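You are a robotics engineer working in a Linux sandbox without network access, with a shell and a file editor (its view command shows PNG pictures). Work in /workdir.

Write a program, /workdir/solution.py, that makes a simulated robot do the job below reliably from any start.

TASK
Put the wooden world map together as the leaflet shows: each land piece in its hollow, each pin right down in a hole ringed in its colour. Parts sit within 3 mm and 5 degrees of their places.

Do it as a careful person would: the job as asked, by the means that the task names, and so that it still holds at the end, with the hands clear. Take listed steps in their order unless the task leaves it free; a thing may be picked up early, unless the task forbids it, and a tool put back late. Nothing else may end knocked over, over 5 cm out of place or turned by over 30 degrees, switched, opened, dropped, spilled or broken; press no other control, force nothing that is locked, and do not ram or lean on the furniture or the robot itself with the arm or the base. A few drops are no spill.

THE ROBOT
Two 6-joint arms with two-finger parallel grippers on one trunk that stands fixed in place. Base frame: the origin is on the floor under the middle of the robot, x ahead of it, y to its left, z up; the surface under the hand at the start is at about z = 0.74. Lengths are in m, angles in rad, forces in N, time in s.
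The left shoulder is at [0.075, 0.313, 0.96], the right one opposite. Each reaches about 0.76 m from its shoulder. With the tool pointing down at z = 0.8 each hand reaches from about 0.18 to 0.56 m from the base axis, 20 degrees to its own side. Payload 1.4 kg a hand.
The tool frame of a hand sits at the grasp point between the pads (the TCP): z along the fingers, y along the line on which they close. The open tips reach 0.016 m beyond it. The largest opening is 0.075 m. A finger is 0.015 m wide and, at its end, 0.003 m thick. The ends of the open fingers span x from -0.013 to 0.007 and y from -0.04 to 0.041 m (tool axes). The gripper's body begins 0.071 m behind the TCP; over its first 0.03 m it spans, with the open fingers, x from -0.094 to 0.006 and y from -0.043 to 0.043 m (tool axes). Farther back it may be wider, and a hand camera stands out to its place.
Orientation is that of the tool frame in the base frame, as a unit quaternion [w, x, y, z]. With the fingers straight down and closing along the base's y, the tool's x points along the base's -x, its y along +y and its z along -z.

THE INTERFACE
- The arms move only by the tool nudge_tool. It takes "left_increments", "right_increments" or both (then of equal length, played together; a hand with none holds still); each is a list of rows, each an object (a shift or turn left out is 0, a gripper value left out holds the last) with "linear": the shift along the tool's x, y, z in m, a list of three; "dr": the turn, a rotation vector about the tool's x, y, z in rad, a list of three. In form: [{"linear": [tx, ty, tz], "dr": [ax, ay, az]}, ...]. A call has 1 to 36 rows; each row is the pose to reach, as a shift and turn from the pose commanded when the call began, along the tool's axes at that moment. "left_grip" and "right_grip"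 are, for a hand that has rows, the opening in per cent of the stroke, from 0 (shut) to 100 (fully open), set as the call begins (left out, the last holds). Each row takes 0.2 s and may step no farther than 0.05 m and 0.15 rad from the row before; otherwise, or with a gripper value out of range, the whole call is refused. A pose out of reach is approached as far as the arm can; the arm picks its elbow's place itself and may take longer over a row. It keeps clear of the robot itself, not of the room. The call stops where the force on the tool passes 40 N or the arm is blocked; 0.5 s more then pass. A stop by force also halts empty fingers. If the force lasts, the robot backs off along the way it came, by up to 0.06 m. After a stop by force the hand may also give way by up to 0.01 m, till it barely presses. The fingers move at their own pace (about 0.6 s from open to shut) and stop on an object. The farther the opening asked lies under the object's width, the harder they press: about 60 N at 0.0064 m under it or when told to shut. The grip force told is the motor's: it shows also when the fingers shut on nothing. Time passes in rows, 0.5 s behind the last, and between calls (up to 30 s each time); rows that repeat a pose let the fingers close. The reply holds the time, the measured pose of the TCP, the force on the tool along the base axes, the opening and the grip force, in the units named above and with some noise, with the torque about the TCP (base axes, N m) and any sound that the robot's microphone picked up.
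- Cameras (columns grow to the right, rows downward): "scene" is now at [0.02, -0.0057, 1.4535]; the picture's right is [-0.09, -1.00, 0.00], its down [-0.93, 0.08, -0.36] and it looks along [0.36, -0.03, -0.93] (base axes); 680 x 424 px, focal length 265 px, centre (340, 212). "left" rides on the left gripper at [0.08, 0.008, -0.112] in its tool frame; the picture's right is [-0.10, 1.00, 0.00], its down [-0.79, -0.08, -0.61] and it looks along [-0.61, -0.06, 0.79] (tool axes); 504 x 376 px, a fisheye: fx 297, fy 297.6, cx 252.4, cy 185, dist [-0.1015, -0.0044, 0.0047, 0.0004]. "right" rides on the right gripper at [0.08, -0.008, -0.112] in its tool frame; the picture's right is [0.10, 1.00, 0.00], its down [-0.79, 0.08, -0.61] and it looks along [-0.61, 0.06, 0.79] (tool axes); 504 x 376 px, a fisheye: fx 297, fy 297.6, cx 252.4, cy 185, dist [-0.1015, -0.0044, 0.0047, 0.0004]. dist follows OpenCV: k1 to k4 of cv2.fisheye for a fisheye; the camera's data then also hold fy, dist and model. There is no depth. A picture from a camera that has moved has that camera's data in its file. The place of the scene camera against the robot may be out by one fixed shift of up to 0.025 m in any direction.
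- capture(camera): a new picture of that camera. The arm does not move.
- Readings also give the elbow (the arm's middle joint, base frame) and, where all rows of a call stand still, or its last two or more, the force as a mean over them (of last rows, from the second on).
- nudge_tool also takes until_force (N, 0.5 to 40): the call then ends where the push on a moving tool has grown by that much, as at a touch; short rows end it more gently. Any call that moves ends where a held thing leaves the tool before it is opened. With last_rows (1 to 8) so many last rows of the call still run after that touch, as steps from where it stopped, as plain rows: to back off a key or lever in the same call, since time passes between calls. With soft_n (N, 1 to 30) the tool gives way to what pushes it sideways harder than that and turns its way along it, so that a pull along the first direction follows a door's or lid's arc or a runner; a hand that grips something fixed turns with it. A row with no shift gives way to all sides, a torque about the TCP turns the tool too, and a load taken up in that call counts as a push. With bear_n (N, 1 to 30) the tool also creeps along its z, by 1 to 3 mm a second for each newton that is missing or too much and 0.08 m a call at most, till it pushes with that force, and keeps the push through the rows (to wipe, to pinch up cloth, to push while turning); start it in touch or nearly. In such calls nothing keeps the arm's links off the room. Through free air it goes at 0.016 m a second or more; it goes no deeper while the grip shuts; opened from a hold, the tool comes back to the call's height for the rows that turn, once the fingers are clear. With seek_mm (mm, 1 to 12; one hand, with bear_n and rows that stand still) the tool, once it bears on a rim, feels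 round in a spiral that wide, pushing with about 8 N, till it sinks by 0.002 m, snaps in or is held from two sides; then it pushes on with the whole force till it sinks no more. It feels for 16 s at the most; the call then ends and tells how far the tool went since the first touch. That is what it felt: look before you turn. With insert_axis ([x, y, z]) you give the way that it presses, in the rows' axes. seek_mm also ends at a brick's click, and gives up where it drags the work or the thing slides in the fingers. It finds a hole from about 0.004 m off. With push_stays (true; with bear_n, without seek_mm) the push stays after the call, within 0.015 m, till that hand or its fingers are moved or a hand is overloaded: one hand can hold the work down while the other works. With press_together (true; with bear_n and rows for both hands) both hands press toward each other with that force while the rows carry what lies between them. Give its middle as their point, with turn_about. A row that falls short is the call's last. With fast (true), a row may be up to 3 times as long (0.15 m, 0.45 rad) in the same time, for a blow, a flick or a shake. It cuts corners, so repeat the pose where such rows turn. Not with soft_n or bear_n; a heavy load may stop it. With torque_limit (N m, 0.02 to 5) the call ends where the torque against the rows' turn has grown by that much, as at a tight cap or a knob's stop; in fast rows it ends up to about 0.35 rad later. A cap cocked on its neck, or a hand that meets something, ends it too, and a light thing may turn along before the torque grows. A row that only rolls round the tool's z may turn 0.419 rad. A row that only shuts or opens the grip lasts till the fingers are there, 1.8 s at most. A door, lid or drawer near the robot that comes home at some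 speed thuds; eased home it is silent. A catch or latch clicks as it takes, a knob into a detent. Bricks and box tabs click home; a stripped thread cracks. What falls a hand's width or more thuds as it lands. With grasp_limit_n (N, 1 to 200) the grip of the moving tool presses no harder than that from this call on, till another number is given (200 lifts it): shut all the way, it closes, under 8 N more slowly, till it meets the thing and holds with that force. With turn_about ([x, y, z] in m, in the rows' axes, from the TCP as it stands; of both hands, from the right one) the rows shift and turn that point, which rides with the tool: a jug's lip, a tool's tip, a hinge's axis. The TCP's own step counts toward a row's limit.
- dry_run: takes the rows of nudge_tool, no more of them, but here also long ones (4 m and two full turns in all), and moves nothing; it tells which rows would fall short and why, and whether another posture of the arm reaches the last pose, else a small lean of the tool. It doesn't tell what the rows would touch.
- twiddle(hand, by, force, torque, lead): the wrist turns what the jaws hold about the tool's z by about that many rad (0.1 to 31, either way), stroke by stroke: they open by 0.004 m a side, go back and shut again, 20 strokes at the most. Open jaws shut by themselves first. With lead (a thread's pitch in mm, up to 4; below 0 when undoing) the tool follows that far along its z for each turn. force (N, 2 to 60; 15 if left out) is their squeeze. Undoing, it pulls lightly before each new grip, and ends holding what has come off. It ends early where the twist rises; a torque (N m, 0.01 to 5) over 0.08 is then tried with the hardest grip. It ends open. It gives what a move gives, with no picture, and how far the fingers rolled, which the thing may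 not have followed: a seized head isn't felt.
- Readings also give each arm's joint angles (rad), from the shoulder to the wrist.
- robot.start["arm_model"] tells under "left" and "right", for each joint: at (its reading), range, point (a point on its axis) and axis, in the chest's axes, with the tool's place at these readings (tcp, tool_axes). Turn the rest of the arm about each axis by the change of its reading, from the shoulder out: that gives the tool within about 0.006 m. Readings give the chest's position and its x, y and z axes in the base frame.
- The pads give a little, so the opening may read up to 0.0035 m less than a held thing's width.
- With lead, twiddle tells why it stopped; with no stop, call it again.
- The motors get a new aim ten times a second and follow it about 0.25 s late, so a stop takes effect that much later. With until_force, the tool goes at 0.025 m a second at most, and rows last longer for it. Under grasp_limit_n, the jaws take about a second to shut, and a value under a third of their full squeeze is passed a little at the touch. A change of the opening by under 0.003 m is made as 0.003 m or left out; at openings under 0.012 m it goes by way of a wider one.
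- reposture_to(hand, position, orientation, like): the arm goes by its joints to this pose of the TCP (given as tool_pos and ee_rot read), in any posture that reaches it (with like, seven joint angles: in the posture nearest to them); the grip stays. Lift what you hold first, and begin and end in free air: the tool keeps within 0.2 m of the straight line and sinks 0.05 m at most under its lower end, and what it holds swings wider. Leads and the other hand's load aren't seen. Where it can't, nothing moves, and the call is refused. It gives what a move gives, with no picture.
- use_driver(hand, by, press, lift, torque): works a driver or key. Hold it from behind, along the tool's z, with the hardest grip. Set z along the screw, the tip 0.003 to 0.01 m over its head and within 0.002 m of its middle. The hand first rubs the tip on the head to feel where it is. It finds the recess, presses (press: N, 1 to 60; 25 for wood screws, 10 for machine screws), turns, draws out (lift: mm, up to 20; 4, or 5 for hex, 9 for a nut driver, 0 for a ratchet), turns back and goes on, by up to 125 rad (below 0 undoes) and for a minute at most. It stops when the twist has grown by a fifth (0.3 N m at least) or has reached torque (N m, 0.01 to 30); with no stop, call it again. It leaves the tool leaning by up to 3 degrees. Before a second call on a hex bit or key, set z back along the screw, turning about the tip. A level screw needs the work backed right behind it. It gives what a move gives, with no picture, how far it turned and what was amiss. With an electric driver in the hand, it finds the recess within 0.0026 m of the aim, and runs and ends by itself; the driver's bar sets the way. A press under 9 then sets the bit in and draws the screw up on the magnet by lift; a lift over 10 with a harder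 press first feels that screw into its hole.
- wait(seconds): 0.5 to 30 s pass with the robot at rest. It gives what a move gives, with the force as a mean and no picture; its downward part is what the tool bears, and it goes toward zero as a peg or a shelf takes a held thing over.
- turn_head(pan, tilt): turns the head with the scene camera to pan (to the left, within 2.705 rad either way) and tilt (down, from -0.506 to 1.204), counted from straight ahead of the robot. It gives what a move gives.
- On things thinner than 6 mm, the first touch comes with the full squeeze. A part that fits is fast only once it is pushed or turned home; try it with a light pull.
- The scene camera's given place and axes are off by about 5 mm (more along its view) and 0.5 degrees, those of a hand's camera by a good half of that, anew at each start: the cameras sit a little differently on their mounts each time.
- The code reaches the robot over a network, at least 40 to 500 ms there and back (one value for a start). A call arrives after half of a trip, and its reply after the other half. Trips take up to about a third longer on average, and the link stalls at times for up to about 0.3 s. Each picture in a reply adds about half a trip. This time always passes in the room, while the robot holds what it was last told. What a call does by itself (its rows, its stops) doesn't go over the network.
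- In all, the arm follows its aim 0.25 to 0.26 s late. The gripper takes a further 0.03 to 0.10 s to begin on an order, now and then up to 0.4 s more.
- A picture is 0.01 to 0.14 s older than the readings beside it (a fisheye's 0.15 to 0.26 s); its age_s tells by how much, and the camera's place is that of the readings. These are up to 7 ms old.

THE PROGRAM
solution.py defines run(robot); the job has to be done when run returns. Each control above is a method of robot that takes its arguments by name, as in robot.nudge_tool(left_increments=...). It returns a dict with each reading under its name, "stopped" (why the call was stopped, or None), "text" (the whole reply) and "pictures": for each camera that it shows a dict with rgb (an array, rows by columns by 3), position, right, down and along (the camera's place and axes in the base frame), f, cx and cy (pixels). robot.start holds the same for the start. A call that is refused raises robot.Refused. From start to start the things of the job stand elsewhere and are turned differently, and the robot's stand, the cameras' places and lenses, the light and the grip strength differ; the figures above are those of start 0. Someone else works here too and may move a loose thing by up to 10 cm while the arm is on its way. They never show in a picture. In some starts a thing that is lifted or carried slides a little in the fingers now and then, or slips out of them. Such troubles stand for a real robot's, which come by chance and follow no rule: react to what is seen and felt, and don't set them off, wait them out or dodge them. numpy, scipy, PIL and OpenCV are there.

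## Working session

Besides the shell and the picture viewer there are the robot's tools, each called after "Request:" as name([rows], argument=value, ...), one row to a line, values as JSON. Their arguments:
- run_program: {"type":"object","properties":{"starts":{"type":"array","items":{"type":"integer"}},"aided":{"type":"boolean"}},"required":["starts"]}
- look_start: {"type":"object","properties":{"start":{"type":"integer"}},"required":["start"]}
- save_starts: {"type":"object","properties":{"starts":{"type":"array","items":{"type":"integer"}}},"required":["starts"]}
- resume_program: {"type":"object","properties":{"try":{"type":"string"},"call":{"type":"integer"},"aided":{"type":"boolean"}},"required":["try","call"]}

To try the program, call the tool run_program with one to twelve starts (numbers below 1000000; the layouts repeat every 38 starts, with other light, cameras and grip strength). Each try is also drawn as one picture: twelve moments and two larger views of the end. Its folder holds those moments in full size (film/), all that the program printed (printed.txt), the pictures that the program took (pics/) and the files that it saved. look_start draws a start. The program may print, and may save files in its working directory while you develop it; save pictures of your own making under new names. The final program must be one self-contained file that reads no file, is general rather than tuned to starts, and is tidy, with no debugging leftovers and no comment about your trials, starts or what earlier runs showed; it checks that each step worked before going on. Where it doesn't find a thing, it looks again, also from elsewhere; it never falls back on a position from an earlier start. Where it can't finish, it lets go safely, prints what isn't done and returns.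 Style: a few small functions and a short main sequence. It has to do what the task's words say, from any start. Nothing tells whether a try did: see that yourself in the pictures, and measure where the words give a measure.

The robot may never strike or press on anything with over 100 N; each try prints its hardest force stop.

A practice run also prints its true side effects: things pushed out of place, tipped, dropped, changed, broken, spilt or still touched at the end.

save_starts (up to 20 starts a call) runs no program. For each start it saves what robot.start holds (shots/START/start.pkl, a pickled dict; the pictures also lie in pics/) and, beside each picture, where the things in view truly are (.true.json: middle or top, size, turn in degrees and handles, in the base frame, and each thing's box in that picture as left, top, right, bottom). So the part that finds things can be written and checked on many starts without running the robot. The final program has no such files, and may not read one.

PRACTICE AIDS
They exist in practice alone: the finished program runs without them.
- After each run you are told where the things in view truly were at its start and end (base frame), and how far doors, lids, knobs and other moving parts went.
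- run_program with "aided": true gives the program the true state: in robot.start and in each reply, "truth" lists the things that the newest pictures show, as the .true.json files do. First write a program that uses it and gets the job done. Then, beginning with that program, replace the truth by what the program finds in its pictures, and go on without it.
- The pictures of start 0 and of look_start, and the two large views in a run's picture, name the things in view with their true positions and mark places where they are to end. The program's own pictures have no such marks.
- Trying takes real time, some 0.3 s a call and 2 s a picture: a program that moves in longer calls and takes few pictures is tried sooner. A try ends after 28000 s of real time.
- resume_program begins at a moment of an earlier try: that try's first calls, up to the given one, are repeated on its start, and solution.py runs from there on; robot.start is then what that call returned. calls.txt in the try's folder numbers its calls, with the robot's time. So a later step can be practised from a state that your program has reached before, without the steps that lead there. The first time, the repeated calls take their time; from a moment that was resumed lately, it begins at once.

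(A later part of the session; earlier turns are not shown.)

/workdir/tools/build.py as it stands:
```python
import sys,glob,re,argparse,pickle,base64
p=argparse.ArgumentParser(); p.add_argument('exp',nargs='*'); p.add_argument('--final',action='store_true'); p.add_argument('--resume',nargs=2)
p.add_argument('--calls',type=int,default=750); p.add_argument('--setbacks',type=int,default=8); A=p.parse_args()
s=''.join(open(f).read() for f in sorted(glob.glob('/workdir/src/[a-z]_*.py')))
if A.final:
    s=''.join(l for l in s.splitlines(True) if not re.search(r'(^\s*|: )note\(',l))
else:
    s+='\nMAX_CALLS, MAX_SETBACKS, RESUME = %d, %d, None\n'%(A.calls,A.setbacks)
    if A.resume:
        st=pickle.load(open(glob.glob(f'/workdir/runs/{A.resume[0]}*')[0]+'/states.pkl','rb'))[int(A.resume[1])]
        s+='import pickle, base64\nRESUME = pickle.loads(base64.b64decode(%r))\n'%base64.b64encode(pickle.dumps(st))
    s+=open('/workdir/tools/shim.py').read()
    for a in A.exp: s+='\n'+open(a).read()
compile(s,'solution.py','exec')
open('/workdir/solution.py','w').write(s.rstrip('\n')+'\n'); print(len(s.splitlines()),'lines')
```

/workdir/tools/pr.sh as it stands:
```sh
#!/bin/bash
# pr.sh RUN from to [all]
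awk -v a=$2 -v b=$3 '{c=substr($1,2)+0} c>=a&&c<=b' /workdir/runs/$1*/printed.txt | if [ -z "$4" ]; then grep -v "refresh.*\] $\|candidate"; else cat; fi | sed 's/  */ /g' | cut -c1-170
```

```bash
cd /workdir && python tools/build.py --final && awk 'length>120' solution.py | wc -l && grep -n "note(\|truth" solution.py | head; wc solution.py; cp solution.py final_046.py; sed -n 1,140p solution.py | cut -c1-140
```

```text
1763 lines
0
 1763 11019 89793 solution.py
"""Puts the wooden world map together: each land piece into its hollow, then each pin into a ring of its colour.

Poses are 4 x 4 matrices in the base frame. Lengths are in metres, except in the drawings, which are in millimetres.
"""
import contextlib
import itertools
import re

import cv2
import numpy as np
from scipy.optimize import least_squares
from scipy.spatial import KDTree
from scipy.spatial.transform import Rotation

TABLE = 0.74
BOARD_TOP, SEA_LAYER, HOLLOW_DEPTH, HOLLOW_PLAY = 0.018, 0.0045, 0.004, 0.00075
RING_RADIUS, KNOB_RADIUS, KNOB_HEIGHT = 0.0075, 0.007, 0.018
HEAD_RADIUS, HEAD_LENGTH, SHAFT_LENGTH, TOP_ROUNDING = 0.006, 0.018, 0.012, 0.0005
RIGHT_DOWN, NEARLY_DOWN, PIN_PUSHES, TIME_ALLOWED = 0.0014, 0.003, (30.0, 35.0), 6000

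# The pieces in the leaflet's order, drawn on the board (x east, y north). A tint is log(red/green), log(blue/green).
PIECES = {
    'Greenland': dict(tint=(0.06, -0.13), outline=[
        -75.4, 87.5, -70.0, 74.8, -59.5, 66.6, -53.1, 73.2, -29.9, 83.1, -31.8, 96.5, -34.0, 99.5, -75.8, 99.5,
        -90.3, 94.6, -90.3, 92.6]),
    'South America': dict(tint=(0.14, -0.33), holes=[('green', -75.35, -37.66)], outline=[
        -99.9, -8.6, -103.1, -28.3, -91.9, -48.3, -96.3, -92.3, -86.9, -99.2, -82.7, -81.9, -73.7, -75.9, -63.0, -60.1,
        -53.5, -51.1, -47.7, -29.2, -65.6, -19.3, -77.5, -7.9, -91.7, -2.2]),
    'North America': dict(tint=(0.35, -0.48), knob=(-127.59, 61.88),
                          holes=[('red', -140.37, 36.22), ('blue', -108.47, 34.79)], outline=[
        -198.7, 67.5, -199.0, 60.1, -185.5, 64.3, -167.5, 63.9, -154.6, 50.6, -154.0, 35.7, -139.6, 15.5, -129.3, 5.5,
        -107.8, -5.4, -105.7, -2.8, -109.4, 2.1, -109.5, 10.4, -119.0, 9.9, -119.9, 18.8, -108.1, 21.8, -103.1, 20.4,
        -87.7, 43.7, -72.9, 55.0, -82.8, 67.6, -97.9, 70.1, -105.1, 58.8, -115.9, 65.3, -104.1, 78.4, -119.1, 84.9,
        -158.0, 82.1, -191.4, 83.4, -205.7, 75.7]),
    'Australia': dict(tint=(0.33, -0.41), holes=[('blue', 151.09, -54.98)], outline=[
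        127.9, -71.0, 146.5, -68.9, 157.9, -77.0, 170.6, -75.8, 175.4, -57.5, 161.7, -35.2, 156.9, -36.4, 145.3, -36.1,
        125.5, -52.5]),
    'Europe': dict(tint=(0.14, -0.30), holes=[('red', 36.7, 59.53)], outline=[
        -16.2, 38.3, -2.2, 39.5, 2.9, 41.7, 19.1, 33.1, 27.0, 38.5, 50.1, 42.8, 62.3, 54.9, 63.3, 79.4, 42.3, 78.0,
        25.9, 83.5, 9.1, 79.1, -1.6, 65.8, 2.9, 61.7, 2.7, 59.4, -11.4, 50.4, -11.7, 44.8, -18.8, 42.1]),
    'Africa': dict(tint=(0.28, -0.52), knob=(9.3, 4.19), holes=[('yellow', 23.68, -43.65)], outline=[
        -26.8, 14.9, -27.6, 0.5, -16.9, -14.9, 2.1, -16.6, 7.2, -29.2, 6.3, -47.0, 16.2, -72.0, 32.2, -60.5,
        40.9, -42.7, 40.2, -27.7, 53.7, -4.4, 43.9, -1.0, 31.4, 24.9, 15.8, 25.8, 4.7, 34.1, -14.3, 32.6]),
    'Asia': dict(tint=(0.39, -0.47), knob=(103.92, 59.52),
                 holes=[('yellow', 83.78, 20.13), ('green', 122.89, 25.86)], outline=[
        49.7, 1.5, 66.5, 13.7, 76.9, 9.2, 82.2, -5.5, 100.1, 9.5, 110.6, -12.9, 122.1, -3.4, 120.6, 6.4, 124.5, 8.9,
        137.4, 22.4, 137.9, 32.2, 144.2, 32.1, 146.1, 36.5, 158.9, 48.8, 161.0, 62.3, 173.7, 63.7, 178.6, 54.4,
        186.8, 65.7, 203.8, 70.7, 205.9, 80.9, 127.3, 86.9, 115.6, 93.6, 81.0, 86.3, 69.1, 78.9, 66.5, 51.2,
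        53.2, 38.1, 32.5, 33.4]),
}
HOLDER = dict(tint=(0.26, -0.40), thick=0.018, outline=[-72, -34, 72, -34, 72, 34, -72, 34],
              holes=[(None, x, y) for x in (-54, -18, 18, 54) for y in (-18, 18)])
BOARD_RIM = [-225, -120, 225, -120, 225, 120, -225, 120]
PIN_TINTS = {'yellow': (0.2, -1.2), 'green': (-0.45, -0.6), 'blue': (-0.33, 0.5), 'red': (1.2, -0.3)}

# The change of red, green and blue that is expected when going outward across an edge.
OFF_WOOD, ONTO_WOOD, DARKER = (-1, 0, 0.85), (1, 0, -0.75), (-0.3, -0.3, -0.3)
OFF_RING = {'red': (-0.3, 1, 0.6), 'blue': (1, 0.3, -1), 'green': (1, -0.5, 0.3), 'yellow': (-0.2, -0.8, 1)}
OFF_PIN = {'red': (-0.7, 1, 0.3), 'blue': (0.7, 0.4, -1), 'green': (0.7, -1, 0.5), 'yellow': (-0.4, -0.6, 1)}

# A finger's outline as its camera sees it, in the tool frame; y counts outward from the pad.
FINGER = np.array([[7.4, 17.4, -35.1], [7.3, 7.5, -11.0], [7.2, 2.2, 19.1], [4.9, 0.1, 16.7], [-6.6, -0.3, 13.6],
                   [-42.9, 1.8, -27.1]]) / 1000
TIP, PAD_HALF, STROKE = 0.016, 0.0065, 0.075
BASE_PLATE = np.array([[-0.1, -0.44], [0.165, -0.44], [0.165, 0.44], [-0.1, 0.44]])
PLATE_UNDERSIDE, PLATE_TOP = 0.785, 0.86
ARM_FOOT = np.array([0.06, 0.3, 0.96])
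FLIP = np.diag([-1.0, 1.0, -1.0, 1.0])


class Setback(Exception):
    """A step didn't work; the part has to be looked for and taken up anew."""


# ---------------------------------------------------------------- geometry

def shift(x=0.0, y=0.0, z=0.0):
    x, y, z = np.broadcast_arrays(x, y, z)
    pose = np.tile(np.eye(4), x.shape + (1, 1))
    pose[..., :3, 3] = np.stack([x, y, z], -1)
    return pose


def turn(axis, angle):
    pose = np.tile(np.eye(4), np.shape(angle) + (1, 1))
    i, j = ('xyz'.index(axis) + 1) % 3, ('xyz'.index(axis) + 2) % 3
    pose[..., i, i] = pose[..., j, j] = np.cos(angle)
    pose[..., j, i], pose[..., i, j] = np.sin(angle), -np.sin(angle)
    return pose


def from_twist(twist):
    pose = shift(*twist[:3])
    pose[:3, :3] = Rotation.from_rotvec(twist[3:]).as_matrix()
    return pose


def to_twist(pose):
    return np.concatenate([pose[..., :3, 3], Rotation.from_matrix(pose[..., :3, :3]).as_rotvec()], -1)


def apply(pose, points):
    return points @ np.swapaxes(pose[..., :3, :3], -1, -2) + pose[..., None, :3, 3]


def heading(pose):
    return np.arctan2(pose[1, 0], pose[0, 0])


def levelled(pose, z=TABLE):
    return shift(*pose[:2, 3], z) @ turn('z', heading(pose))


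def at_height(points, z):
    return np.column_stack([points, np.broadcast_to(z, len(points))])


def norm(vectors):
    return np.linalg.norm(vectors, axis=-1)


inv = np.linalg.inv


def inside(polygon, points):
    a, b = polygon, np.roll(polygon, -1, 0)
    x, y = points[:, :1], points[:, 1:2]
    crossing = a[:, 0] + (y - a[:, 1]) * (b[:, 0] - a[:, 0]) / (b[:, 1] - a[:, 1] + 1e-12)
    return (((a[:, 1] > y) != (b[:, 1] > y)) & (crossing > x)).sum(1) % 2 == 1


def along(corners, step, margin, closed=True):
    """Points along a polygon's sides, kept off its corners, with the sides' directions."""
    points, directions = [], []
    for a, b in zip(corners, np.roll(corners, -1, 0) if closed else corners[1:]):
        length = norm(b - a)
        count = max(1, int((length - 2 * margin) / step) + 1)
        points.append((a + b) / 2 + np.outer(np.arange(count) - (count - 1) / 2, b - a) * step / length)
        directions.append(np.tile((b - a) / length, (count, 1)))
    return np.vstack(points), np.vstack(directions)
```

```bash
cd /workdir && cat src/g_job.py
```

```text
# ---------------------------------------------------------------- handling the parts

def sight(work, arm, part, tool):
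    """Looks at a part again; gives the tool's pose for the grasp, moved along. A pin gets lined up by the fingers."""
    before = part.pose
    if not work.refresh(arm.look(), part) or norm(misfit(part, before)[:, :2]).max() > 0.025:
        raise Setback('the %s is no longer where it was' % part.name)
    moved = part.pose @ inv(before) @ tool
    return shift(*(moved - tool)[:3, 3]) @ tool if isinstance(part, Pin) else moved


def descend(arm, tool, within):
    arm.reach(tool, within)
    note('at', to_twist(inv(tool) @ arm.tool) * 1000, ft(arm))
    if norm(arm.tool[:3, 3] - tool[:3, 3]) > within + 0.003:
        raise Setback("the fingers of the %s hand don't get down" % arm.name)


def shut_on(arm, part, width):
    arm.grip(0)
    note('width %.1f %.1f' % (width * 1000, arm.opening * 1000))
    if not (2 * HEAD_RADIUS if isinstance(part, Pin) else width) - 0.005 < arm.opening < width + 0.003:
        arm.grip(open_width(width))
        raise Setback('the fingers missed the %s' % part.name)


def grasp(work, arm, part, tool, width):
    """Shuts the fingers on a piece or a standing pin, guided by the hand's camera."""
    tool = sight(work, arm, part, tool)
    descend(arm, shift(z=0.022) @ tool, 0.0045)
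    descend(arm, sight(work, arm, part, tool), 0.0013)
    shut_on(arm, part, width)
    work.refresh(arm.look(), part.within if isinstance(part, Pin) else part)
    if isinstance(part, Pin):
        part.put(arm.tool @ lined_up(inv(arm.tool) @ part.pose))


def grasp_lying(work, arm, pin, tool, width):
    """Shuts the fingers on a lying pin. They first feel for the ground, whose height tells how far off the pin lies."""
    hold = inv(pin.pose) @ tool
    tool = sight(work, arm, pin, tool)
    arm.touch_down(tool)
    felt = shift(z=(arm.tool - tool)[2, 3] + 0.0014)
    note('felt %.1f' % (felt[2, 3] * 1000))
    pin.put(felt @ pin.pose)
    arm.rise(HOVER)
    tool = sight(work, arm, pin, felt @ tool)
    descend(arm, shift(z=0.018) @ tool, 0.0045)
    descend(arm, tool, 0.0013)
    shut_on(arm, pin, width)
    pin.put(shift(*(tool - arm.tool)[:3, 3]) @ arm.tool @ inv(hold))


def lined_up(pin_in_hand):
    """A pin's pose in the tool frame once the pads have squared it and centred it between them."""
    axis, middle = pin_in_hand[:3, 2], (pin_in_hand @ shift(z=HEAD_LENGTH / 2))[:3, 3]
    return from_twist([*middle * [1, 0, 1], *np.cross(axis, axis * [1, 0, 1])]) @ shift(*-middle) @ pin_in_hand


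def pose_for(work, arm, part, place):
    """The part's pose in a place, relative to that, which suits the way it is held."""
    holds, heights = (inv(part.offset)[None], np.array([arm.opening])), height_map(work.things(but=arm))
    for leeway in (0, 0.002, 0.004):
        tools, costs = grasp_costs(arm, heights, part, place.pose, holds, leeway)
        if np.isfinite(costs[0]):
            return inv(place.pose) @ tools[0] @ part.offset
    raise Setback("the %s can't be put into the %s as it is held" % (part.name, place.name))


def compare(work, arm, part, place):
    """Measures the held part and its place in one picture; tells whether the place is still there.

    A pin, or a pale piece high in front of the leaflet, may not stand out; it is then taken to be held as before.
    """
    view = arm.look()
    seen = work.refresh(view, part) or isinstance(part, Pin) or work.refresh(view, part, [0.006] * 3 + [0.2] * 3)
    high_up = (part.pose - place.pose)[2, 3] > 0.018
    if arm.opening < 0.005 or not (seen or high_up or work.refresh(view, part, least_share=0.3)):
        raise Setback('the %s has slipped in the fingers' % part.name)
    return work.refresh(view, place)


def hover(work, arm, part, place):
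    """Brings the held part over its place; gives the pose that it is to have in there."""
    for _ in range(3):
        seat = pose_for(work, arm, part, place)
        work.travel(arm, shift(z=place.depth + 0.02) @ place.pose @ seat @ inv(part.offset))
        if compare(work, arm, part, place):
            return seat
        if not (work.confirm if place in work.holes else work.locate)(place.within):
            break
    raise Setback('the %s is not to be seen' % place.name)


def lower(arm, part, target, heights, force=0.0):
    """Takes the held part to each height above a target in turn, then bears straight down on it with a light force."""
    aims = arm.joints_for(shift(z=heights) @ target @ inv(part.offset))
    arm.go([*aims, aims[-1] + arm.lead(part.pose[:3, 3], [0, 0, -force])], 0.004)


def measure(work, arm, part, place, seat):
    """How far the held part is from its seat, along the base's axes."""
    if not compare(work, arm, part, place):
        raise Setback('the %s is not to be seen' % place.name)
    note('INSERT', part.name, misfit(part, place.pose @ seat).mean(0) * 1000, to_twist(inv(place.pose @ seat) @ part.pose)[3:] * 1000, ft(arm), truth(part))
    return misfit(part, place.pose @ seat).mean(0)


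def spiral(attempt, size):
    """How far beside its place to aim a part: not at all at first, then ever farther and to all sides."""
    return size * np.sqrt(max(attempt - 1, 0)) * circle(13)[0][5 * attempt % 13]


def has_dropped_in(arm, piece, off):
    """Whether a held piece with this misfit is in its hollow, as deep as the fingertips beside it let it go."""
    tips = apply(inv(piece.offset), hand_cloud(arm.opening)[0])[:, 2].min()
    off = off - [0, 0, np.clip(SEA_LAYER - tips, 0, 0.001)]
    ray = (piece.pose - arm.tool @ arm.mount)[:3, 3]
    return norm(apparent(off[None], ray))[0] < 0.002 and off[2] < HOLLOW_DEPTH - 0.0012


def fit_piece(work, arm, piece, hollow, seat):
    """Lowers the held piece into its hollow. After a landing on the rim it is lifted and aimed anew."""
    target = hollow.pose @ seat
    lower(arm, piece, target, [hollow.depth + 0.003])
    off = measure(work, arm, piece, hollow, seat)
    floor = np.clip(hollow.depth + 0.004 - off[2], -0.004, 0)
    for attempt in range(14):
        yaw = heading(inv(hollow.pose @ seat) @ piece.pose)
        target = shift(*0.8 * (spiral(attempt, 0.0004) - off[:2])) @ target @ turn('z', -0.8 * yaw)
        lower(arm, piece, target, (hollow.depth + 0.008, floor + hollow.depth - 0.001, floor - 0.008))
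        off = measure(work, arm, piece, hollow, seat)
        if has_dropped_in(arm, piece, off):
            return
    raise Setback("%s doesn't go into its hollow" % piece.name)


def push_in(work, arm, pin, hole, height, forces):
    """Pushes the held pin down from a height; tells whether it may be let go, as it is in or its hole has moved.

    If it doesn't sink, it stands on the rim, and the rim's height tells how far from the camera it truly is.
    """
    for force in forces:
        arm.push(pin.pose[:3, 3], height, [[0, 0, -force]] * 5)
        if not compare(work, arm, pin, hole):
            return True
        off = misfit(pin, hole.pose)[0]
        note('INSERT', pin.name, off * 1000, 'pushed', truth(pin))
        if norm(off[:2]) > 0.008 or off[2] < max(height - 0.002, 0.6 * hole.depth):
            return norm(off[:2]) < 0.008
    sunk, ray = hole.depth - off[2], (pin.pose - arm.tool @ arm.mount)[:3, 3]
    if abs(sunk) < 0.004:
        pin.put(shift(*sunk * ray * ray[2] / (ray @ ray)) @ pin.pose, arm)
    return sunk > 0.004 and norm(off[:2]) < 0.0025


def stick_pin(work, arm, pin, hole, seat):
    """Sets the held pin's point into a hole and pushes it in. After a landing on the rim it is aimed anew."""
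    target, lean, forces = hole.pose @ seat, arm.tool[:2, 2], PIN_PUSHES if hole.colour else (2.0,)
    lower(arm, pin, target, [hole.depth + 0.003])
    off = measure(work, arm, pin, hole, seat)
    rim = hole.depth + np.clip(hole.depth + 0.003 - off[2], -0.007, 0.003)
    for attempt in range(14):
        aside = spiral(attempt, 0.0015)
        target = shift(*0.8 * (aside - 0.004 * lean * (lean @ lean) - off[:2])) @ target
        lower(arm, pin, target, (hole.depth + 0.01, rim - 0.001, rim - 0.005), forces[0] / 6)
        off = measure(work, arm, pin, hole, seat)
        entered = off[2] < hole.depth + min(0.0004 * attempt - 0.002, 0) and norm(off[:2]) < 0.003 + norm(aside)
        if entered and push_in(work, arm, pin, hole, off[2], forces):
            return
        arm.rise(max(hole.depth - off[2], 0) + 0.01)
        if norm(off[:2]) > 0.008:
            lower(arm, pin, target, (hole.depth + 0.01, hole.depth + 0.003))
            off = measure(work, arm, pin, hole, seat)
    raise Setback("the %s doesn't go into the %s" % (pin.name, hole.name))


def let_go(arm, part, place=None):
    part.put(part.pose, place)
    arm.play([arm.joints] * 2)
    arm.grip(open_width(arm.opening))
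    arm.rise(HOVER)


def take(work, part, goal):
    """Grasps a part in a way that suits its goal; gives the arm and the place to go to next."""
    heights = height_map(thing for thing in work.things() if thing is not part)
    arm, tool, width, place = first_leg(work.arms, heights, part, part.holds, goal, lambda: work.stops(part, goal))
    work.travel(arm, shift(z=HOVER) @ tool, open_width(width))
    (grasp_lying if isinstance(part, Pin) and part.within is None else grasp)(work, arm, part, tool, width)
    part.put(part.pose, arm)
    return arm, place


def deliver(work, arm, part, place):
    work.lift(arm, 0.04)
    seat = hover(work, arm, part, place)
    if place.depth:
        (stick_pin if isinstance(part, Pin) else fit_piece)(work, arm, part, place, seat)
    else:
        arm.touch_down(place.pose @ seat @ inv(part.offset))


def carry(work, part, goal):
    """Takes a part one leg toward its goal. A pin that is part way in is pushed on, held so that it can't tilt."""
    part_way_in = isinstance(part, Pin) and part.within is goal
    arm, place = take(work, part, goal)
    if part_way_in and push_in(work, arm, part, goal, min(misfit(part, goal.pose)[0, 2], 0.009), PIN_PUSHES):
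        place = goal
    else:
        deliver(work, arm, part, place)
    let_go(arm, part, place if place.depth else None)


def press_home(work, pin):
    """Presses on a pin's head with the shut fingertips, rocking them a little so that it settles upright."""
    pin.put(settled(pin), pin.within)
    heights = height_map(work.things(but=pin))
    arm, tool, *_ = first_leg(work.arms, heights, pin, columns(ways_to_press()), pin.within)
    work.travel(arm, shift(z=0.03) @ tool, 0.0)
    before = pin.pose
    if work.refresh(arm.look(), pin.within):
        descend(arm, shift(*(pin.pose - before)[:3, 3] + [0, 0, 0.004]) @ tool, 0.0013)
        rocking = 7 * np.array([[0, 0], *circle(5)[0], [1, 0], [0, 0]])
        force = min(PIN_PUSHES) if sits_in(pin, pin.within) else max(PIN_PUSHES)
        way = 0.007 + min(pin.offset[2, 3], NEARLY_DOWN)
        arm.push(pin.pose[:3, 3] + [0, 0, HEAD_LENGTH], way, at_height(rocking, -force))
        arm.rise(0.03)


def advance(work, part, goal):
    """Does the next things that bring a part nearer to its goal, and looks whether they worked."""
    seen_in_there = part.within is goal
    if not seen_in_there or part.offset[2, 3] > NEARLY_DOWN:
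        carry(work, part, goal)
    if part.within in work.holes and (seen_in_there or part.offset[2, 3] < NEARLY_DOWN):
        press_home(work, part)
    if part.within is not None and not work.confirm(part):
        raise Setback("the %s doesn't sit right" % part.name)


def put_aside(work, arm, part):
    """Sets a part down, as it is held, on a free spot of the table in easy reach."""
    spots = work.free_spots(part, np.array([0.4, 0.4 * arm.side]), 0.04)
    down = shift(*spots.T, TABLE - apply(part.pose, part.cloud)[:, 2].min())[:, None]
    tools = (down @ turn('z', [0, 0.8, -0.8, 1.6, -1.6]) @ shift(*-part.pose[:2, 3]) @ arm.tool).reshape(-1, 4, 4)
    tools = tools[np.isfinite(posture_cost(arm, tools))]
    tools = tools[clearance(height_map(work.things(but=arm)), tools, hand_cloud(open_width(arm.opening))) > -0.006]
    if not len(tools):
        raise Setback('there is no room to put the %s down' % part.name)
    work.travel(arm, shift(z=0.04) @ tools[0])
    arm.touch_down(tools[0])
    let_go(arm, part)


def free_hands(work):
    """After a setback: lifts the hands clear, and puts down what they still hold."""
    for arm in list(work.unparked):
        part = work.part_in(arm)
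        if part is None:
            arm.grip(arm.opening + 0.006)
        work.lift(arm, max(TABLE + 0.1 - arm.tool[2, 3], 0))
        if part is not None and arm.opening > 0.005:
            put_aside(work, arm, part)
        elif part is not None:
            part.put(levelled(part.pose, TABLE + part.thick) @ part.under_top)


def bring(work, part, goal):
    """Takes a part to its goal. After a setback it is looked for and taken up anew, maybe with another hold."""
    troubled = False
    for _ in range(8):
        try:
            if troubled or any(work.part_in(arm) for arm in work.arms):
                free_hands(work)
            if troubled and goal in work.holes and goal.is_in(work.board):
                work.confirm(goal.within)
            if work.time_is_up() or not goal.is_in(work.board):
                return
            if (troubled or part.within is None) and not work.locate(part):
                return
            if not sits_in(part, goal):
                advance(work, part, goal)
            if sits_in(part, goal):
                return
            troubled = False
        except Setback as setback:
            note('SETBACK', setback)
            part.holds[2] += work.chance.uniform(0, 0.7, len(part.holds[2]))
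            troubled = True
    if isinstance(part, Pin) and part.within is None:
        part.put(None)


# ---------------------------------------------------------------- the job

def get_bearings(work):
    for pan in (0, 0.3, -0.3):
        try:
            work.survey(pan)
            work.calibrate()
            work.survey()
            work.locate(work.holder)
            for pin in work.pins:
                if pin.pose is None:
                    work.locate(pin)
            return True
        except Setback as setback:
            print('Looking again:', setback)
    return False


def place_pieces(work):
    for piece in work.pieces:
        if piece.within is not piece.hollow:
            bring(work, piece, piece.hollow)
    return all(piece.within is piece.hollow for piece in work.pieces)


def place_pins(work):
    """Fills the holes farthest from the holder first, while no pins stand in the way of the leaning hand."""
    holes = [hole for hole in work.holes if hole.is_in(work.board)]
    source = work.board if work.holder.pose is None else work.holder
    done = []
    for hole in sorted(holes, key=lambda hole: -norm(hole.pose[:2, 3] - source.pose[:2, 3])):
        pins = [pin for pin in work.pins if pin.colour == hole.colour and pin.within not in done]
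        pin = min(pins, key=lambda pin: (pin.within is not hole, pin.within in work.holes, pin.pose is None))
        if work.part_in(hole) in (None, pin) and not sits_in(pin, hole):
            bring(work, pin, hole)
        if not hole.is_in(work.board):
            return
        done.append(hole)


def inspect(work):
    """Looks at every piece and its pins once more; what doesn't sit right counts as loose again."""
    for piece in work.pieces:
        if piece.within is piece.hollow:
            parts = [piece] + [pin for pin in work.pins if pin.is_in(piece)]
            for view in work.views_of(piece.pose[:3, 3], 1, SIDE_LOOK):
                parts = [part for part in parts if not work.check(view, part)]
                work.count_pins(view, piece)
            for part in parts:
                if part.is_in(work.board):
                    work.confirm(part)


def undone(work):
    loose = [piece.name for piece in work.pieces if piece.within is not piece.hollow]
    return loose + ['the %s pin of %s' % (hole.colour, hole.within.name) for hole in work.holes
                    if not any(sits_in(pin, hole) for pin in work.pins)]


def clear_off(work):
    """Puts down whatever is still held and takes both arms away from the map."""
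    for _ in range(3):
        with contextlib.suppress(Setback):
            free_hands(work)
            work.park()
            return


def run(robot):
    work = Workplace(robot)
    for attempt in range(4 if get_bearings(work) else 0):
        with contextlib.suppress(Setback):
            if place_pieces(work) or attempt:
                place_pins(work)
            free_hands(work)
            inspect(work)
            if not undone(work):
                break
    clear_off(work)
    print('Not done: ' + ', '.join(undone(work)) if undone(work) else 'The map is complete.')
```

```bash
cd /workdir && bash tools/pr.sh 045_start637 300 335 | cut -c1-220 | head -70
```

```text
 [300 p105 t635] PUSHED 1 [ 1.25 40.97 5.64 7.99 -20.65 -0.95] [-0.8 0.8 4.4] 23
 [302 p106 t637] INSERT yellow pin [1.66 0.35 0.41] pushed T[0.383, -0.088] [0.761, 0.791] t1
 [305 p106 t643] plan yellow pin right to hole in Asia [ 0.38 -0.1 ] cost 0.44 hold 0 lean 0.14 leeway 0.0
 [311 p107 t664] at [-0.92 -0.3 -0.81 -0.28 -5.22 -0.12] [-0.1 -0.7 0.1]
 [313 p107 t670] PUSHED 1 [ 2.03 33.89 13.25 -16.47 -2.48 0.82] [-0.1 -0.6 7.3] 27
 [317 p108 t677] refresh yellow pin 0.34 [ 0.55 0.39 8. -1.23 1.65 -0.04] LOW
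 [317 p108 t677] CHECK yellow pin proud 1.9 T[0.385, -0.087] [0.76, 0.791] t3
 [317 p108 t677] plan yellow pin right to hole in Asia [ 0.38 -0.09] cost 0.43 hold 0 lean 0.13 leeway 0.0
 [321 p109 t683] at [ 0.58 -0.05 0.53 2.3 6.06 -4.02] [-0.1 0.4 -1.3]
 [323] STOPPED stopped in row 5 (right hand): the force on the tool passed its limit at 40 N (the readings are from after the stop); the commanded pose is now the measure
 [324 p109 t688] RESYNC 10.0 True
 [328 p110 t692] refresh yellow pin 0.53 [-0.11 -0.08 6.26 0.44 -1.07 -0. ] LOW
 [328 p110 t692] CHECK yellow pin proud 0.4 T[0.385, -0.087] [0.756, 0.786] t1
 [328 p110 t692] BRING yellow pin hole in Africa cpu 23
 [328 p110 t692] plan yellow pin left to hole in Africa [ 0.32 -0.03] cost 0.02 hold 0 lean 0.01 leeway 0.0
 [332 p111 t707] at [-0.71 0.49 -2.62 -1.86 -7.71 1.13] [ 0. 0.4 -0.3]
```

```bash
cd /workdir && grep -n "def pin_height" -A32 src/*.py | cut -d- -f2- | cut -c1-150; grep -n "def check" -A40 src/f_work.py | cut -c1-170; cat tools/t_check2.py | head -70
```

```text
src/c_find.py:98:def pin_height(view, pin, hole):
99-    """How far a pin stands proud of its hole or, if it is askew, how far its top is off; None if it isn't seen."""
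100-    for tilt in (0.005, 0.1):
101-        spread = [0.0003, 0.0003, 0.004, tilt, tilt, 0.005, 0.5]
102-        fits = [fit_near(view, pin, pose, spread, WIDE_SEARCH[3:]) for pose in hole.pose @ shift(z=[0, 0.004, 0.008])]
103-        pose, share = max(fits, key=lambda fit: fit[1])
104-        x, y, z = (inv(hole.pose) @ pose @ shift(z=HEAD_LENGTH))[:3, 3] - [0, 0, HEAD_LENGTH - TOP_ROUNDING]
105-        if share > 0.72 and z > -0.002 and view.shows_colour(pin, pose):
106-            return norm([x, y, max(z, 0)])
107-    return None
108-
109-
110-def gap_below(part, pose, heights):
111-    """How far a part with this pose would float above the ground."""
112-    cloud = apply(pose, part.cloud)
113-    ground = heights[map_cells(cloud)]
114-    return cloud[:, 2].min() - np.median(ground) if isinstance(part, Pin) else np.percentile(cloud[:, 2] - ground, 6)
115-
116-
117-def find_loose(view, part, point, grounds, hide):
118-    """The pose of a part that lies near a point, on any of the given height maps; None if it isn't to be seen.
119-
120-    Where it seems to float or to be sunk, the camera's height is off by that much, and both are put right.
121-    """
122-    is_pin, best = isinstance(part, Pin), (0.65, None, None)
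123-    around = grounds[0][map_cells(point + at_height(filled(rectangle(-0.11, 0.11, 0.11), 0.01), 0))]
124-    for level in [TABLE] + [TABLE + BOARD_TOP + 0.003] * bool((around > TABLE + 0.015).any()):
125-        tilt, loose = (0.008, 0.003) if level == TABLE else (0.15, 0.008)
126-        spread = [loose, 0.005, 0.005, 0.2, 0.005, 0.005, 0.3] if is_pin else [0.006, 0.006, loose, tilt, tilt, 0.1]
127-        for score, pose in view.matches(part, point[:2], 0.14 if is_pin else 0.11, level, 6, hide):
128-            if score < 0.3:
129-                break
130-            pose, share = view.fit(part.edges, pose, spread, (8, 6, 4, 3, 2, 2))
197:    def check(self, view, part):
198-        """Measures how a part sits in the place that it was put in; tells whether it is in there."""
199-        part.offset = np.eye(4)
200-        if (self.check_pin if isinstance(part, Pin) else self.check_piece)(view, part, part.within):
201-            return True
202-        part.offset = np.eye(4)
203-        return False
204-
205:    def check_piece(self, view, piece, hollow):
206-        if not self.refresh(view, piece, [0.002, 0.002, 0.003, 0.03, 0.03, 0.03, 0.2]):
207-            return False
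208-        off = apparent(misfit(piece, hollow.pose), (piece.pose - view.pose)[:3, 3])
209-        note('CHECK', piece.name, misfit(piece, hollow.pose).mean(0) * 1000, 'app %.1f top %.1f' % (norm(off.mean(0)) * 1000, off[:, 2].max() * 1000), truth(piece))
210-        piece.offset[2, 3] = 0
211-        self.refresh(view, piece)
212-        piece.put(settled(piece), hollow)
213-        return norm(off.mean(0)) < 0.0021 and off[:, 2].max() < 0.0022
214-
215:    def check_pin(self, view, pin, hole):
216-        if hole not in self.holes:
217-            return self.refresh(view, pin)
218-        proud = pin_height(view, pin, hole) if self.refresh(view, hole) else None
219-        note('CHECK', pin.name, 'proud', proud and round(proud * 1000, 1), truth(pin))
220-        pin.offset = shift(z=proud or 0)
221-        return proud is not None
222-
223-    def recognise(self, view, thing, point):
224-        """Searches a picture round a point for a thing, wherever and however it may lie there."""
225-        if thing is self.board:
226-            directions = heading(thing.pose) + np.radians(np.arange(-45, 46, 3))
227-            seen = find_board(view, thing, point[:2], 0.13, directions, 0.02)
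228-            if seen is not None:
229-                thing.put(seen)
230-            return seen is not None
231-        at_holder = (thing in self.pins and self.holder.pose is not None
232-                     and norm(self.holder.pose[:2, 3] - point[:2]) < 0.1 and self.recognise(view, self.holder, point))
233-        if at_holder and thing.within in self.holder.holes:
234-            return True
235-        others = [other for other in self.things(but=thing) if other is not self.leaflet]
236-        sure = [other for other in others if other.is_in(self.board)] + [self.holder] * bool(at_holder)
237-        hide = [other for other in [*self.pins, *self.holes] if other.pose is not None and other is not thing]
238-        pose = find_loose(view, thing, point, (height_map(others), height_map(sure)), hide * (thing in self.pins))
239-        if pose is None:
240-            return False
241-        self.found_loose(thing, pose)
242-        if norm(self.leaflet.cloud[:, :2] - (inv(self.leaflet.pose) @ pose)[:2, 3]).min() < 0.1:
243-            self.refresh(view, self.leaflet, least_share=0.75)
244-        if thing is self.holder:
245-            self.count_pins(view, thing)
246-        return True
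247-
248-    def count_pins(self, view, slab):
249-        """Notes which pin stands in which hole of the holder or of a piece. One found in a piece has to be pressed."""
250-        for hole in slab.holes:
251-            known = self.part_in(hole)
252-            if view.sample(view.blind, view.project(apply(hole.pose, self.pins[0].cloud))[None]).mean() > 0.3:
253-                continue
254-            if known is not None and slab is self.holder and not view.shows_colour(known, hole.pose):
255-                known.put(None)
"""shares of pin fits from several heights, on all real checks"""
import sys,re; sys.path.insert(0,'/workdir/tools')
import lib
from lib import *
lib.note=lambda *a:None
from multiprocessing import Pool
def job(run):
    out=[]
    txt=open(run+'/printed.txt',errors='ignore').read()
    ch=re.findall(r'\[(\d+) p.*CHECK (\w+) pin.*T\[([-\d.]+), ([-\d.]+)\] \[([-\d.]+), ([-\d.]+)\] t(\d+)',txt)
    for c,w,v,T,a in moments(run.split('/')[-1],{int(x[0]) for x in ch}):
        for cc,col,x,y,z0,z1,t in ch:
            if int(cc)!=c: continue
            ps=[p for p in w.pins if p.within in w.holes and p.colour==col and norm(p.pose[:2,3]-[float(x),float(y)])<0.03]
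            if not ps: continue
            p=ps[0]; hole=p.within
            if not w.refresh(v,hole): continue
            res=[]
            for h in (0,0.003,0.006,0.009):
                pose,share=v.fit(p.edges,hole.pose@shift(z=h),[0.0003, 0.0003, 0.004, 0.005, 0.005, 0.005, 0.5],WIDE_SEARCH[3:],foot=False)
                pose2,share2=v.fit(p.edges,hole.pose@shift(z=h),[0.0003, 0.0003, 0.004, 0.1, 0.1, 0.005, 0.5],WIDE_SEARCH[3:],foot=False)
                res.append([share,*(shift(z=-HEAD_LENGTH)@inv(hole.pose)@pose@shift(z=HEAD_LENGTH))[:3,3]*1000,v.shows_colour(p,pose),share2,*(shift(z=-HEAD_LENGTH)@inv(hole.pose)@pose2@shift(z=HEAD_LENGTH))[:3,3]*1000,v.shows_colour(p,pose2)])
            out.append((run[-12:],c,col,hole.within.name,float(z1),int(t),np.array(res)))
    return out
runs=sorted(sum([glob.glob('/workdir/runs/%s*'%p) for p in sys.argv[1:]],[]))
with Pool(4) as P: R=sum(P.map(job,runs),[])
pickle.dump(R,open('/tmp/chk.pkl','wb')); print(len(R))
```

```bash
cd /workdir && cat src/b_vision.py; cat tools/zoom.py; ls runs/045_start637 | head; ls runs/045_start637/pics | sed -n 205,230p
```

```text
# ---------------------------------------------------------------- seeing

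WIDE_SEARCH = 10, 8, 6, 4, 3, 2, 2


class View:
    """A picture, the pose of its camera, and the pixels that are hidden by the hand or lie outside the lens."""

    def __init__(self, picture, pose=None):
        self.rgb = cv2.GaussianBlur(np.asarray(picture['rgb'], np.float32), (0, 0), 0.7)
        self.focal = np.array([picture['f'], picture.get('fy', picture['f'])])
        self.centre = np.array([picture['cx'], picture['cy']])
        self.fisheye = picture.get('dist')
        if pose is None:
            pose = shift(*picture['position'])
            axes = np.transpose([picture[axis] for axis in ('right', 'down', 'along')])
            pose[:3, :3] = Rotation.from_matrix(axes).as_matrix()
        self.pose, self.grey = pose, None
        self.blind = np.pad(np.zeros(np.array(self.rgb.shape[:2]) - 8, np.uint8), 4, constant_values=1)

    def project(self, points):
        local = (points - self.pose[:3, 3]) @ self.pose[:3, :3]
        radius = norm(local[..., :2]) + 1e-9
        if self.fisheye is None:
            reach = radius / np.maximum(local[..., 2], 1e-3)
        else:
            angle = np.arctan2(radius, local[..., 2])
            reach = angle * np.polyval([*self.fisheye[::-1], 1], angle ** 2)
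        return local[..., :2] * (reach / radius)[..., None] * self.focal + self.centre

    def sample(self, image, pixels):
        pixels = np.clip(pixels, -5, 2000).astype(np.float32)
        return cv2.remap(image, pixels[..., 0], pixels[..., 1], cv2.INTER_LINEAR, borderMode=cv2.BORDER_REPLICATE)

    def cover_hand(self, tool, opening):
        rows, columns = np.indices(self.blind.shape)
        self.blind[(rows > self.centre[1] + 75) | (np.hypot(columns - self.centre[0], rows - self.centre[1]) > 262)] = 1
        outline = np.vstack([[0.0074, 0.028, -0.06], FINGER, [-0.07, 0.003, -0.055]])
        for side in (1, -1):
            points = along(outline * [1, side, 1] + [0, side * opening / 2, 0], 0.002, 0, closed=False)[0]
            corners = [np.int32(self.project(apply(tool, points)).round())]
            cv2.fillPoly(self.blind, corners, 1)
            cv2.polylines(self.blind, corners, True, 1, 7)

    def hidden_by(self, things):
        """The blind pixels together with those that the given things cover."""
        cover = np.zeros_like(self.blind)
        for thing in things:
            pixels = np.clip(self.project(apply(thing.pose, thing.cloud)), 0, np.array(cover.shape[::-1]) - 1)
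            cover[tuple(np.int32(pixels.round()).T[::-1])] = 1
        size = 3 if self.fisheye is None else 9
        return self.blind | cv2.dilate(cover, cv2.getStructuringElement(cv2.MORPH_ELLIPSE, (size, size)))

    def find_edges(self, pixels, normals, changes, span):
        """How far along each normal the expected change of colour lies, and how strong it is."""
        steps = np.arange(-span - 1, span + 1.1, 0.5)
        lines = pixels[:, None] + steps[:, None] * normals[:, None]
        profile = sum(self.sample(self.rgb, lines + k * outward(normals)[:, None]) for k in (-1, 0, 1)) / 3
        score = np.einsum('nsc,nc->ns', profile[:, 2:] - profile[:, :-2], changes)
        score /= profile.mean((1, 2))[:, None] + 10
        before, here, after = score[:, :-2], score[:, 1:-1], score[:, 2:]
        peaks = np.where((here >= before) & (here >= after), here, 0)
        best = np.arange(len(pixels)), np.argmax(peaks * np.exp(-0.5 * (steps[2:-2] / span) ** 2), 1)
        between = (before - after)[best] / ((before - 2 * here + after)[best] - 1e-9)
        return steps[2:-2][best[1]] + np.clip(between / 4, -0.25, 0.25), peaks[best]

    def fit(self, edges, pose, spread, spans=(6, 4, 3, 2, 2), hide=(), **options):
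        """Moves a pose until a model's edges lie on the picture's; gives it and the share of the edges found.

        The spread tells how far the pose may be off, along and about its own axes. A seventh figure is the number of
        pixels by which the whole outline may look too wide: the size of a small thing doesn't tell its distance.
        """
        blind, start, share = self.hidden_by(hide), pose, 0.0
        firmness = np.diag((2.0 / np.asarray(spread)) ** 2)
        for span in spans:
            rows = edges(apply(inv(pose), self.pose[None, :3, 3])[0], **options)
            rows = rows[self.sample(blind, self.project(apply(pose, rows[:, :3]))[None])[0] == 0] if len(rows) else rows
            if len(rows) < 10:
                return start, 0.0
            points = rows[:, :3]
            pixels = self.project(apply(pose, points))
            slopes = np.stack([self.project(apply(pose, points + bit)) - pixels for bit in 1e-5 * np.eye(3)], -1) / 1e-5
            normals = -outward(np.einsum('nij,nj->ni', slopes, rows[:, 3:6]))
            normals /= norm(normals)[:, None] + 1e-9
            pull = np.einsum('ni,nij->nj', normals, slopes)
            pull = np.column_stack([pull, np.cross(points, pull), np.ones(len(pull))])[:, :len(spread)]
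            offsets, strength = self.find_edges(pixels, normals, rows[:, 6:], span)
            miss, moved = offsets / 2, np.append(to_twist(inv(start) @ pose), 0)[:len(spread)]
            for _ in range(5):
                weights = np.clip(strength / 0.03 - 0.7, 0, 1) / (1 + (miss / (span / 6 + 0.2)) ** 2) * 16
                step = np.linalg.solve(pull.T @ (pull * weights[:, None]) + firmness,
                                       pull.T @ (weights * offsets) - firmness @ moved)
                miss = offsets - pull @ step
            pose = pose @ from_twist(step[:6])
            share = np.mean((strength > 0.025) & (abs(miss) < 1))
        return pose, share

    def flatten(self, middle, reach, z, cell, hide=()):
        """The picture redrawn on the level plane at height z: the cells' places, colours and whether they are seen."""
        xs, ys = (np.arange(c - r, c + r, cell) for c, r in zip(middle, np.broadcast_to(reach, 2)))
        places = np.stack([*np.meshgrid(xs, ys), np.full((len(ys), len(xs)), z)], -1)
        pixels = self.project(places)
        return places, self.sample(self.rgb, pixels), self.sample(self.hidden_by(hide), pixels) == 0

    def table_grey(self, hide=()):
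        _, colours, seen = self.flatten((0.45, 0), (0.2, 0.6), TABLE, 0.01, hide)
        return np.median(colours[seen & (np.ptp(colours, axis=-1) < 0.3 * colours.mean(-1))], 0)

    def tints(self, colours):
        logs = np.log(colours / self.grey + 0.02)
        return np.clip(logs[..., ::2] - logs[..., 1:2], -1.45, 1.45)

    def likeness(self, colours, tints):
        """From 1 for colours that have one of the tints to -1 for those far from all of them."""
        misses = norm(self.tints(colours)[..., None, :] - tints) / norm(np.array(tints))
        return np.clip((0.47 - misses.min(-1)) / 0.2, -1, 1)

    def matches(self, part, middle, reach, level, count, hide=()):
        """The poses at which a part, lying at the given level, best matches the picture; each with its score."""
        size = norm(part.outline).max()
        cell = np.sqrt(size) * (0.012 if self.fisheye is None else 0.008)
        places, colours, seen = self.flatten(middle, np.add(reach, size), level + part.thick, cell, hide)
        likeness, found = seen * self.likeness(colours, part.tints), []
        layers = [(widened(part.outline, 0.008), -1), (part.outline, 1)]
        for score, pose in best_matches(places, likeness, layers, np.radians(np.arange(0, 360, 8)), count):
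            near = (likeness > 0) & (norm(places - pose[:3, 3]) < size)
            tint = self.tints(colours[near][inside(part.outline, apply(inv(pose), places[near])[:, :2])])
            if len(tint):
                miss = norm(np.median(tint, 0) - part.tints[0]) / max(norm(np.array(part.tints[0])), 0.5)
                found.append((score - 0.8 * miss, pose @ part.under_top))
        return sorted(found, key=lambda match: -match[0])

    def shows_colour(self, pin, pose):
        """Whether the pin's colour shows where its head would be at this pose."""
        pixels = self.project(apply(pose, cylinder(0.004, 0.003, HEAD_LENGTH - 0.002)))[None]
        seen = self.sample(self.blind, pixels) == 0
        return seen.any() and np.mean(self.likeness(self.sample(self.rgb, pixels)[seen], pin.tints) > 0) > 0.75

    def streak(self, pin_pose):
        """How plainly a thin streak shows where a pin with this pose would have its shaft."""
        across = np.cross(pin_pose[:3, 2], self.pose[:3, 3] - pin_pose[:3, 3])
        shaft = apply(pin_pose, np.outer(np.linspace(-0.004, -0.01, 7), [0, 0, 1]))
        pixels = self.project(shaft[:, None] + np.outer([-0.0037, -0.001, 0, 0.001, 0.0037], across / norm(across)))
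        colours = np.log(self.sample(self.rgb, pixels) + 5)
        middle, flanks = colours[:, 1:4], colours[:, ::4]
        beyond = np.maximum(middle - flanks.max(1, keepdims=True), flanks.min(1, keepdims=True) - middle)
        return np.maximum(beyond, 0).max(1).mean() if not self.sample(self.blind, pixels).any() else np.nan


def best_matches(places, likeness, layers, directions, count):
    """The level poses at which a drawing, given as polygons with their values, best matches a map of likeness."""
    cell = places[0, 1, 0] - places[0, 0, 0]
    half = int(norm(layers[0][0]).max() / cell) + 2
    padded = np.pad(np.float32(likeness), half)
    scores = []
    for direction in directions:
        drawing = np.zeros((2 * half + 1,) * 2, np.float32)
        for polygon, value in layers:
            corners = polygon @ turn('z', direction)[:2, :2].T / cell + half
            cv2.fillPoly(drawing, [np.int32(corners * 16)], value, shift=4)
        drawing /= 2 * np.where(drawing > 0, (drawing > 0).sum(), (drawing < 0).sum())
        scores.append(cv2.matchTemplate(padded, drawing, cv2.TM_CCORR))
    scores, found = np.array(scores), []
    for _ in range(count):
        k, i, j = np.unravel_index(scores.argmax(), scores.shape)
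        found.append((scores[k, i, j], shift(*places[i, j]) @ turn('z', directions[k])))
        alike = np.cos(np.asarray(directions) - directions[k]) > 0.8
        scores[np.ix_(alike, *(abs(np.arange(n) - c) < 0.7 * half for n, c in zip(scores.shape[1:], (i, j))))] = -1
    return found

"""zoom.py RUN from to [half] [scale]: crops round the fingertips"""
import cv2,numpy as np,glob,sys
sys.path.insert(0,'/workdir/tools'); from mont import mont
h=int(sys.argv[4]) if len(sys.argv)>4 else 60; sc=float(sys.argv[5]) if len(sys.argv)>5 else 2.5
fs=[f for f in sorted(glob.glob(f'/workdir/runs/{sys.argv[1]}/pics/*.png'),key=lambda f:int(f.split('/')[-1].split('_')[0])) if int(sys.argv[2])<=int(f.split('/')[-1].split('_')[0])<=int(sys.argv[3]) and 'scene' not in f]
cv2.imwrite('/workdir/v/m.png',mont([(255*(cv2.imread(f)[135-h:135+h,252-h:252+h]/255.)**0.65).astype('uint8') for f in fs],6,sc,[f.split('/')[-1][:-4] for f in fs]))
calls.txt
film
film.png
log.pkl
pics
printed.txt
solution.py
states.pkl
332_left.json
332_left.png
334_left.json
334_left.png
337_left.json
337_left.png
341_left.json
341_left.png
345_left.json
345_left.png
352_right.json
352_right.png
361_right.json
361_right.png
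363_right.json
363_right.png
372_right.json
372_right.png
376_left.json
376_left.png
378_left.json
378_left.png
384_left.json
384_left.png
387_left.json
387_left.png
```

```bash
cd /workdir && ls runs/045_start637/pics | grep -E "^(29[0-9]|3[012][0-9])_.*png"; python - <<'E'
import cv2,numpy as np
a=cv2.imread('/workdir/runs/045_start637/pics/317_right.png') if True else None
import glob
fs=[glob.glob('/workdir/runs/045_start637/pics/%d_*.png'%k)[0] for k in (317,328)]
print(fs)
im=np.hstack([cv2.resize(cv2.imread(f)[0:260,100:400],None,fx=2.5,fy=2.5,interpolation=cv2.INTER_CUBIC) for f in fs])
cv2.imwrite('/workdir/v/m.png',im)
E
```

```text
291_left.png
293_left.png
295_left.png
300_left.png
307_right.png
316_right.png
320_left.png
322_left.png
327_left.png[ WARN:0@0.006] global loadsave.cpp:275 findDecoder imread_('/workdir/runs/045_start637/pics/317_right.png'): can't open/read file: check file path/integrity
Traceback (most recent call last):
  File "<stdin>", line 4, in <module>
IndexError: list index out of range
```

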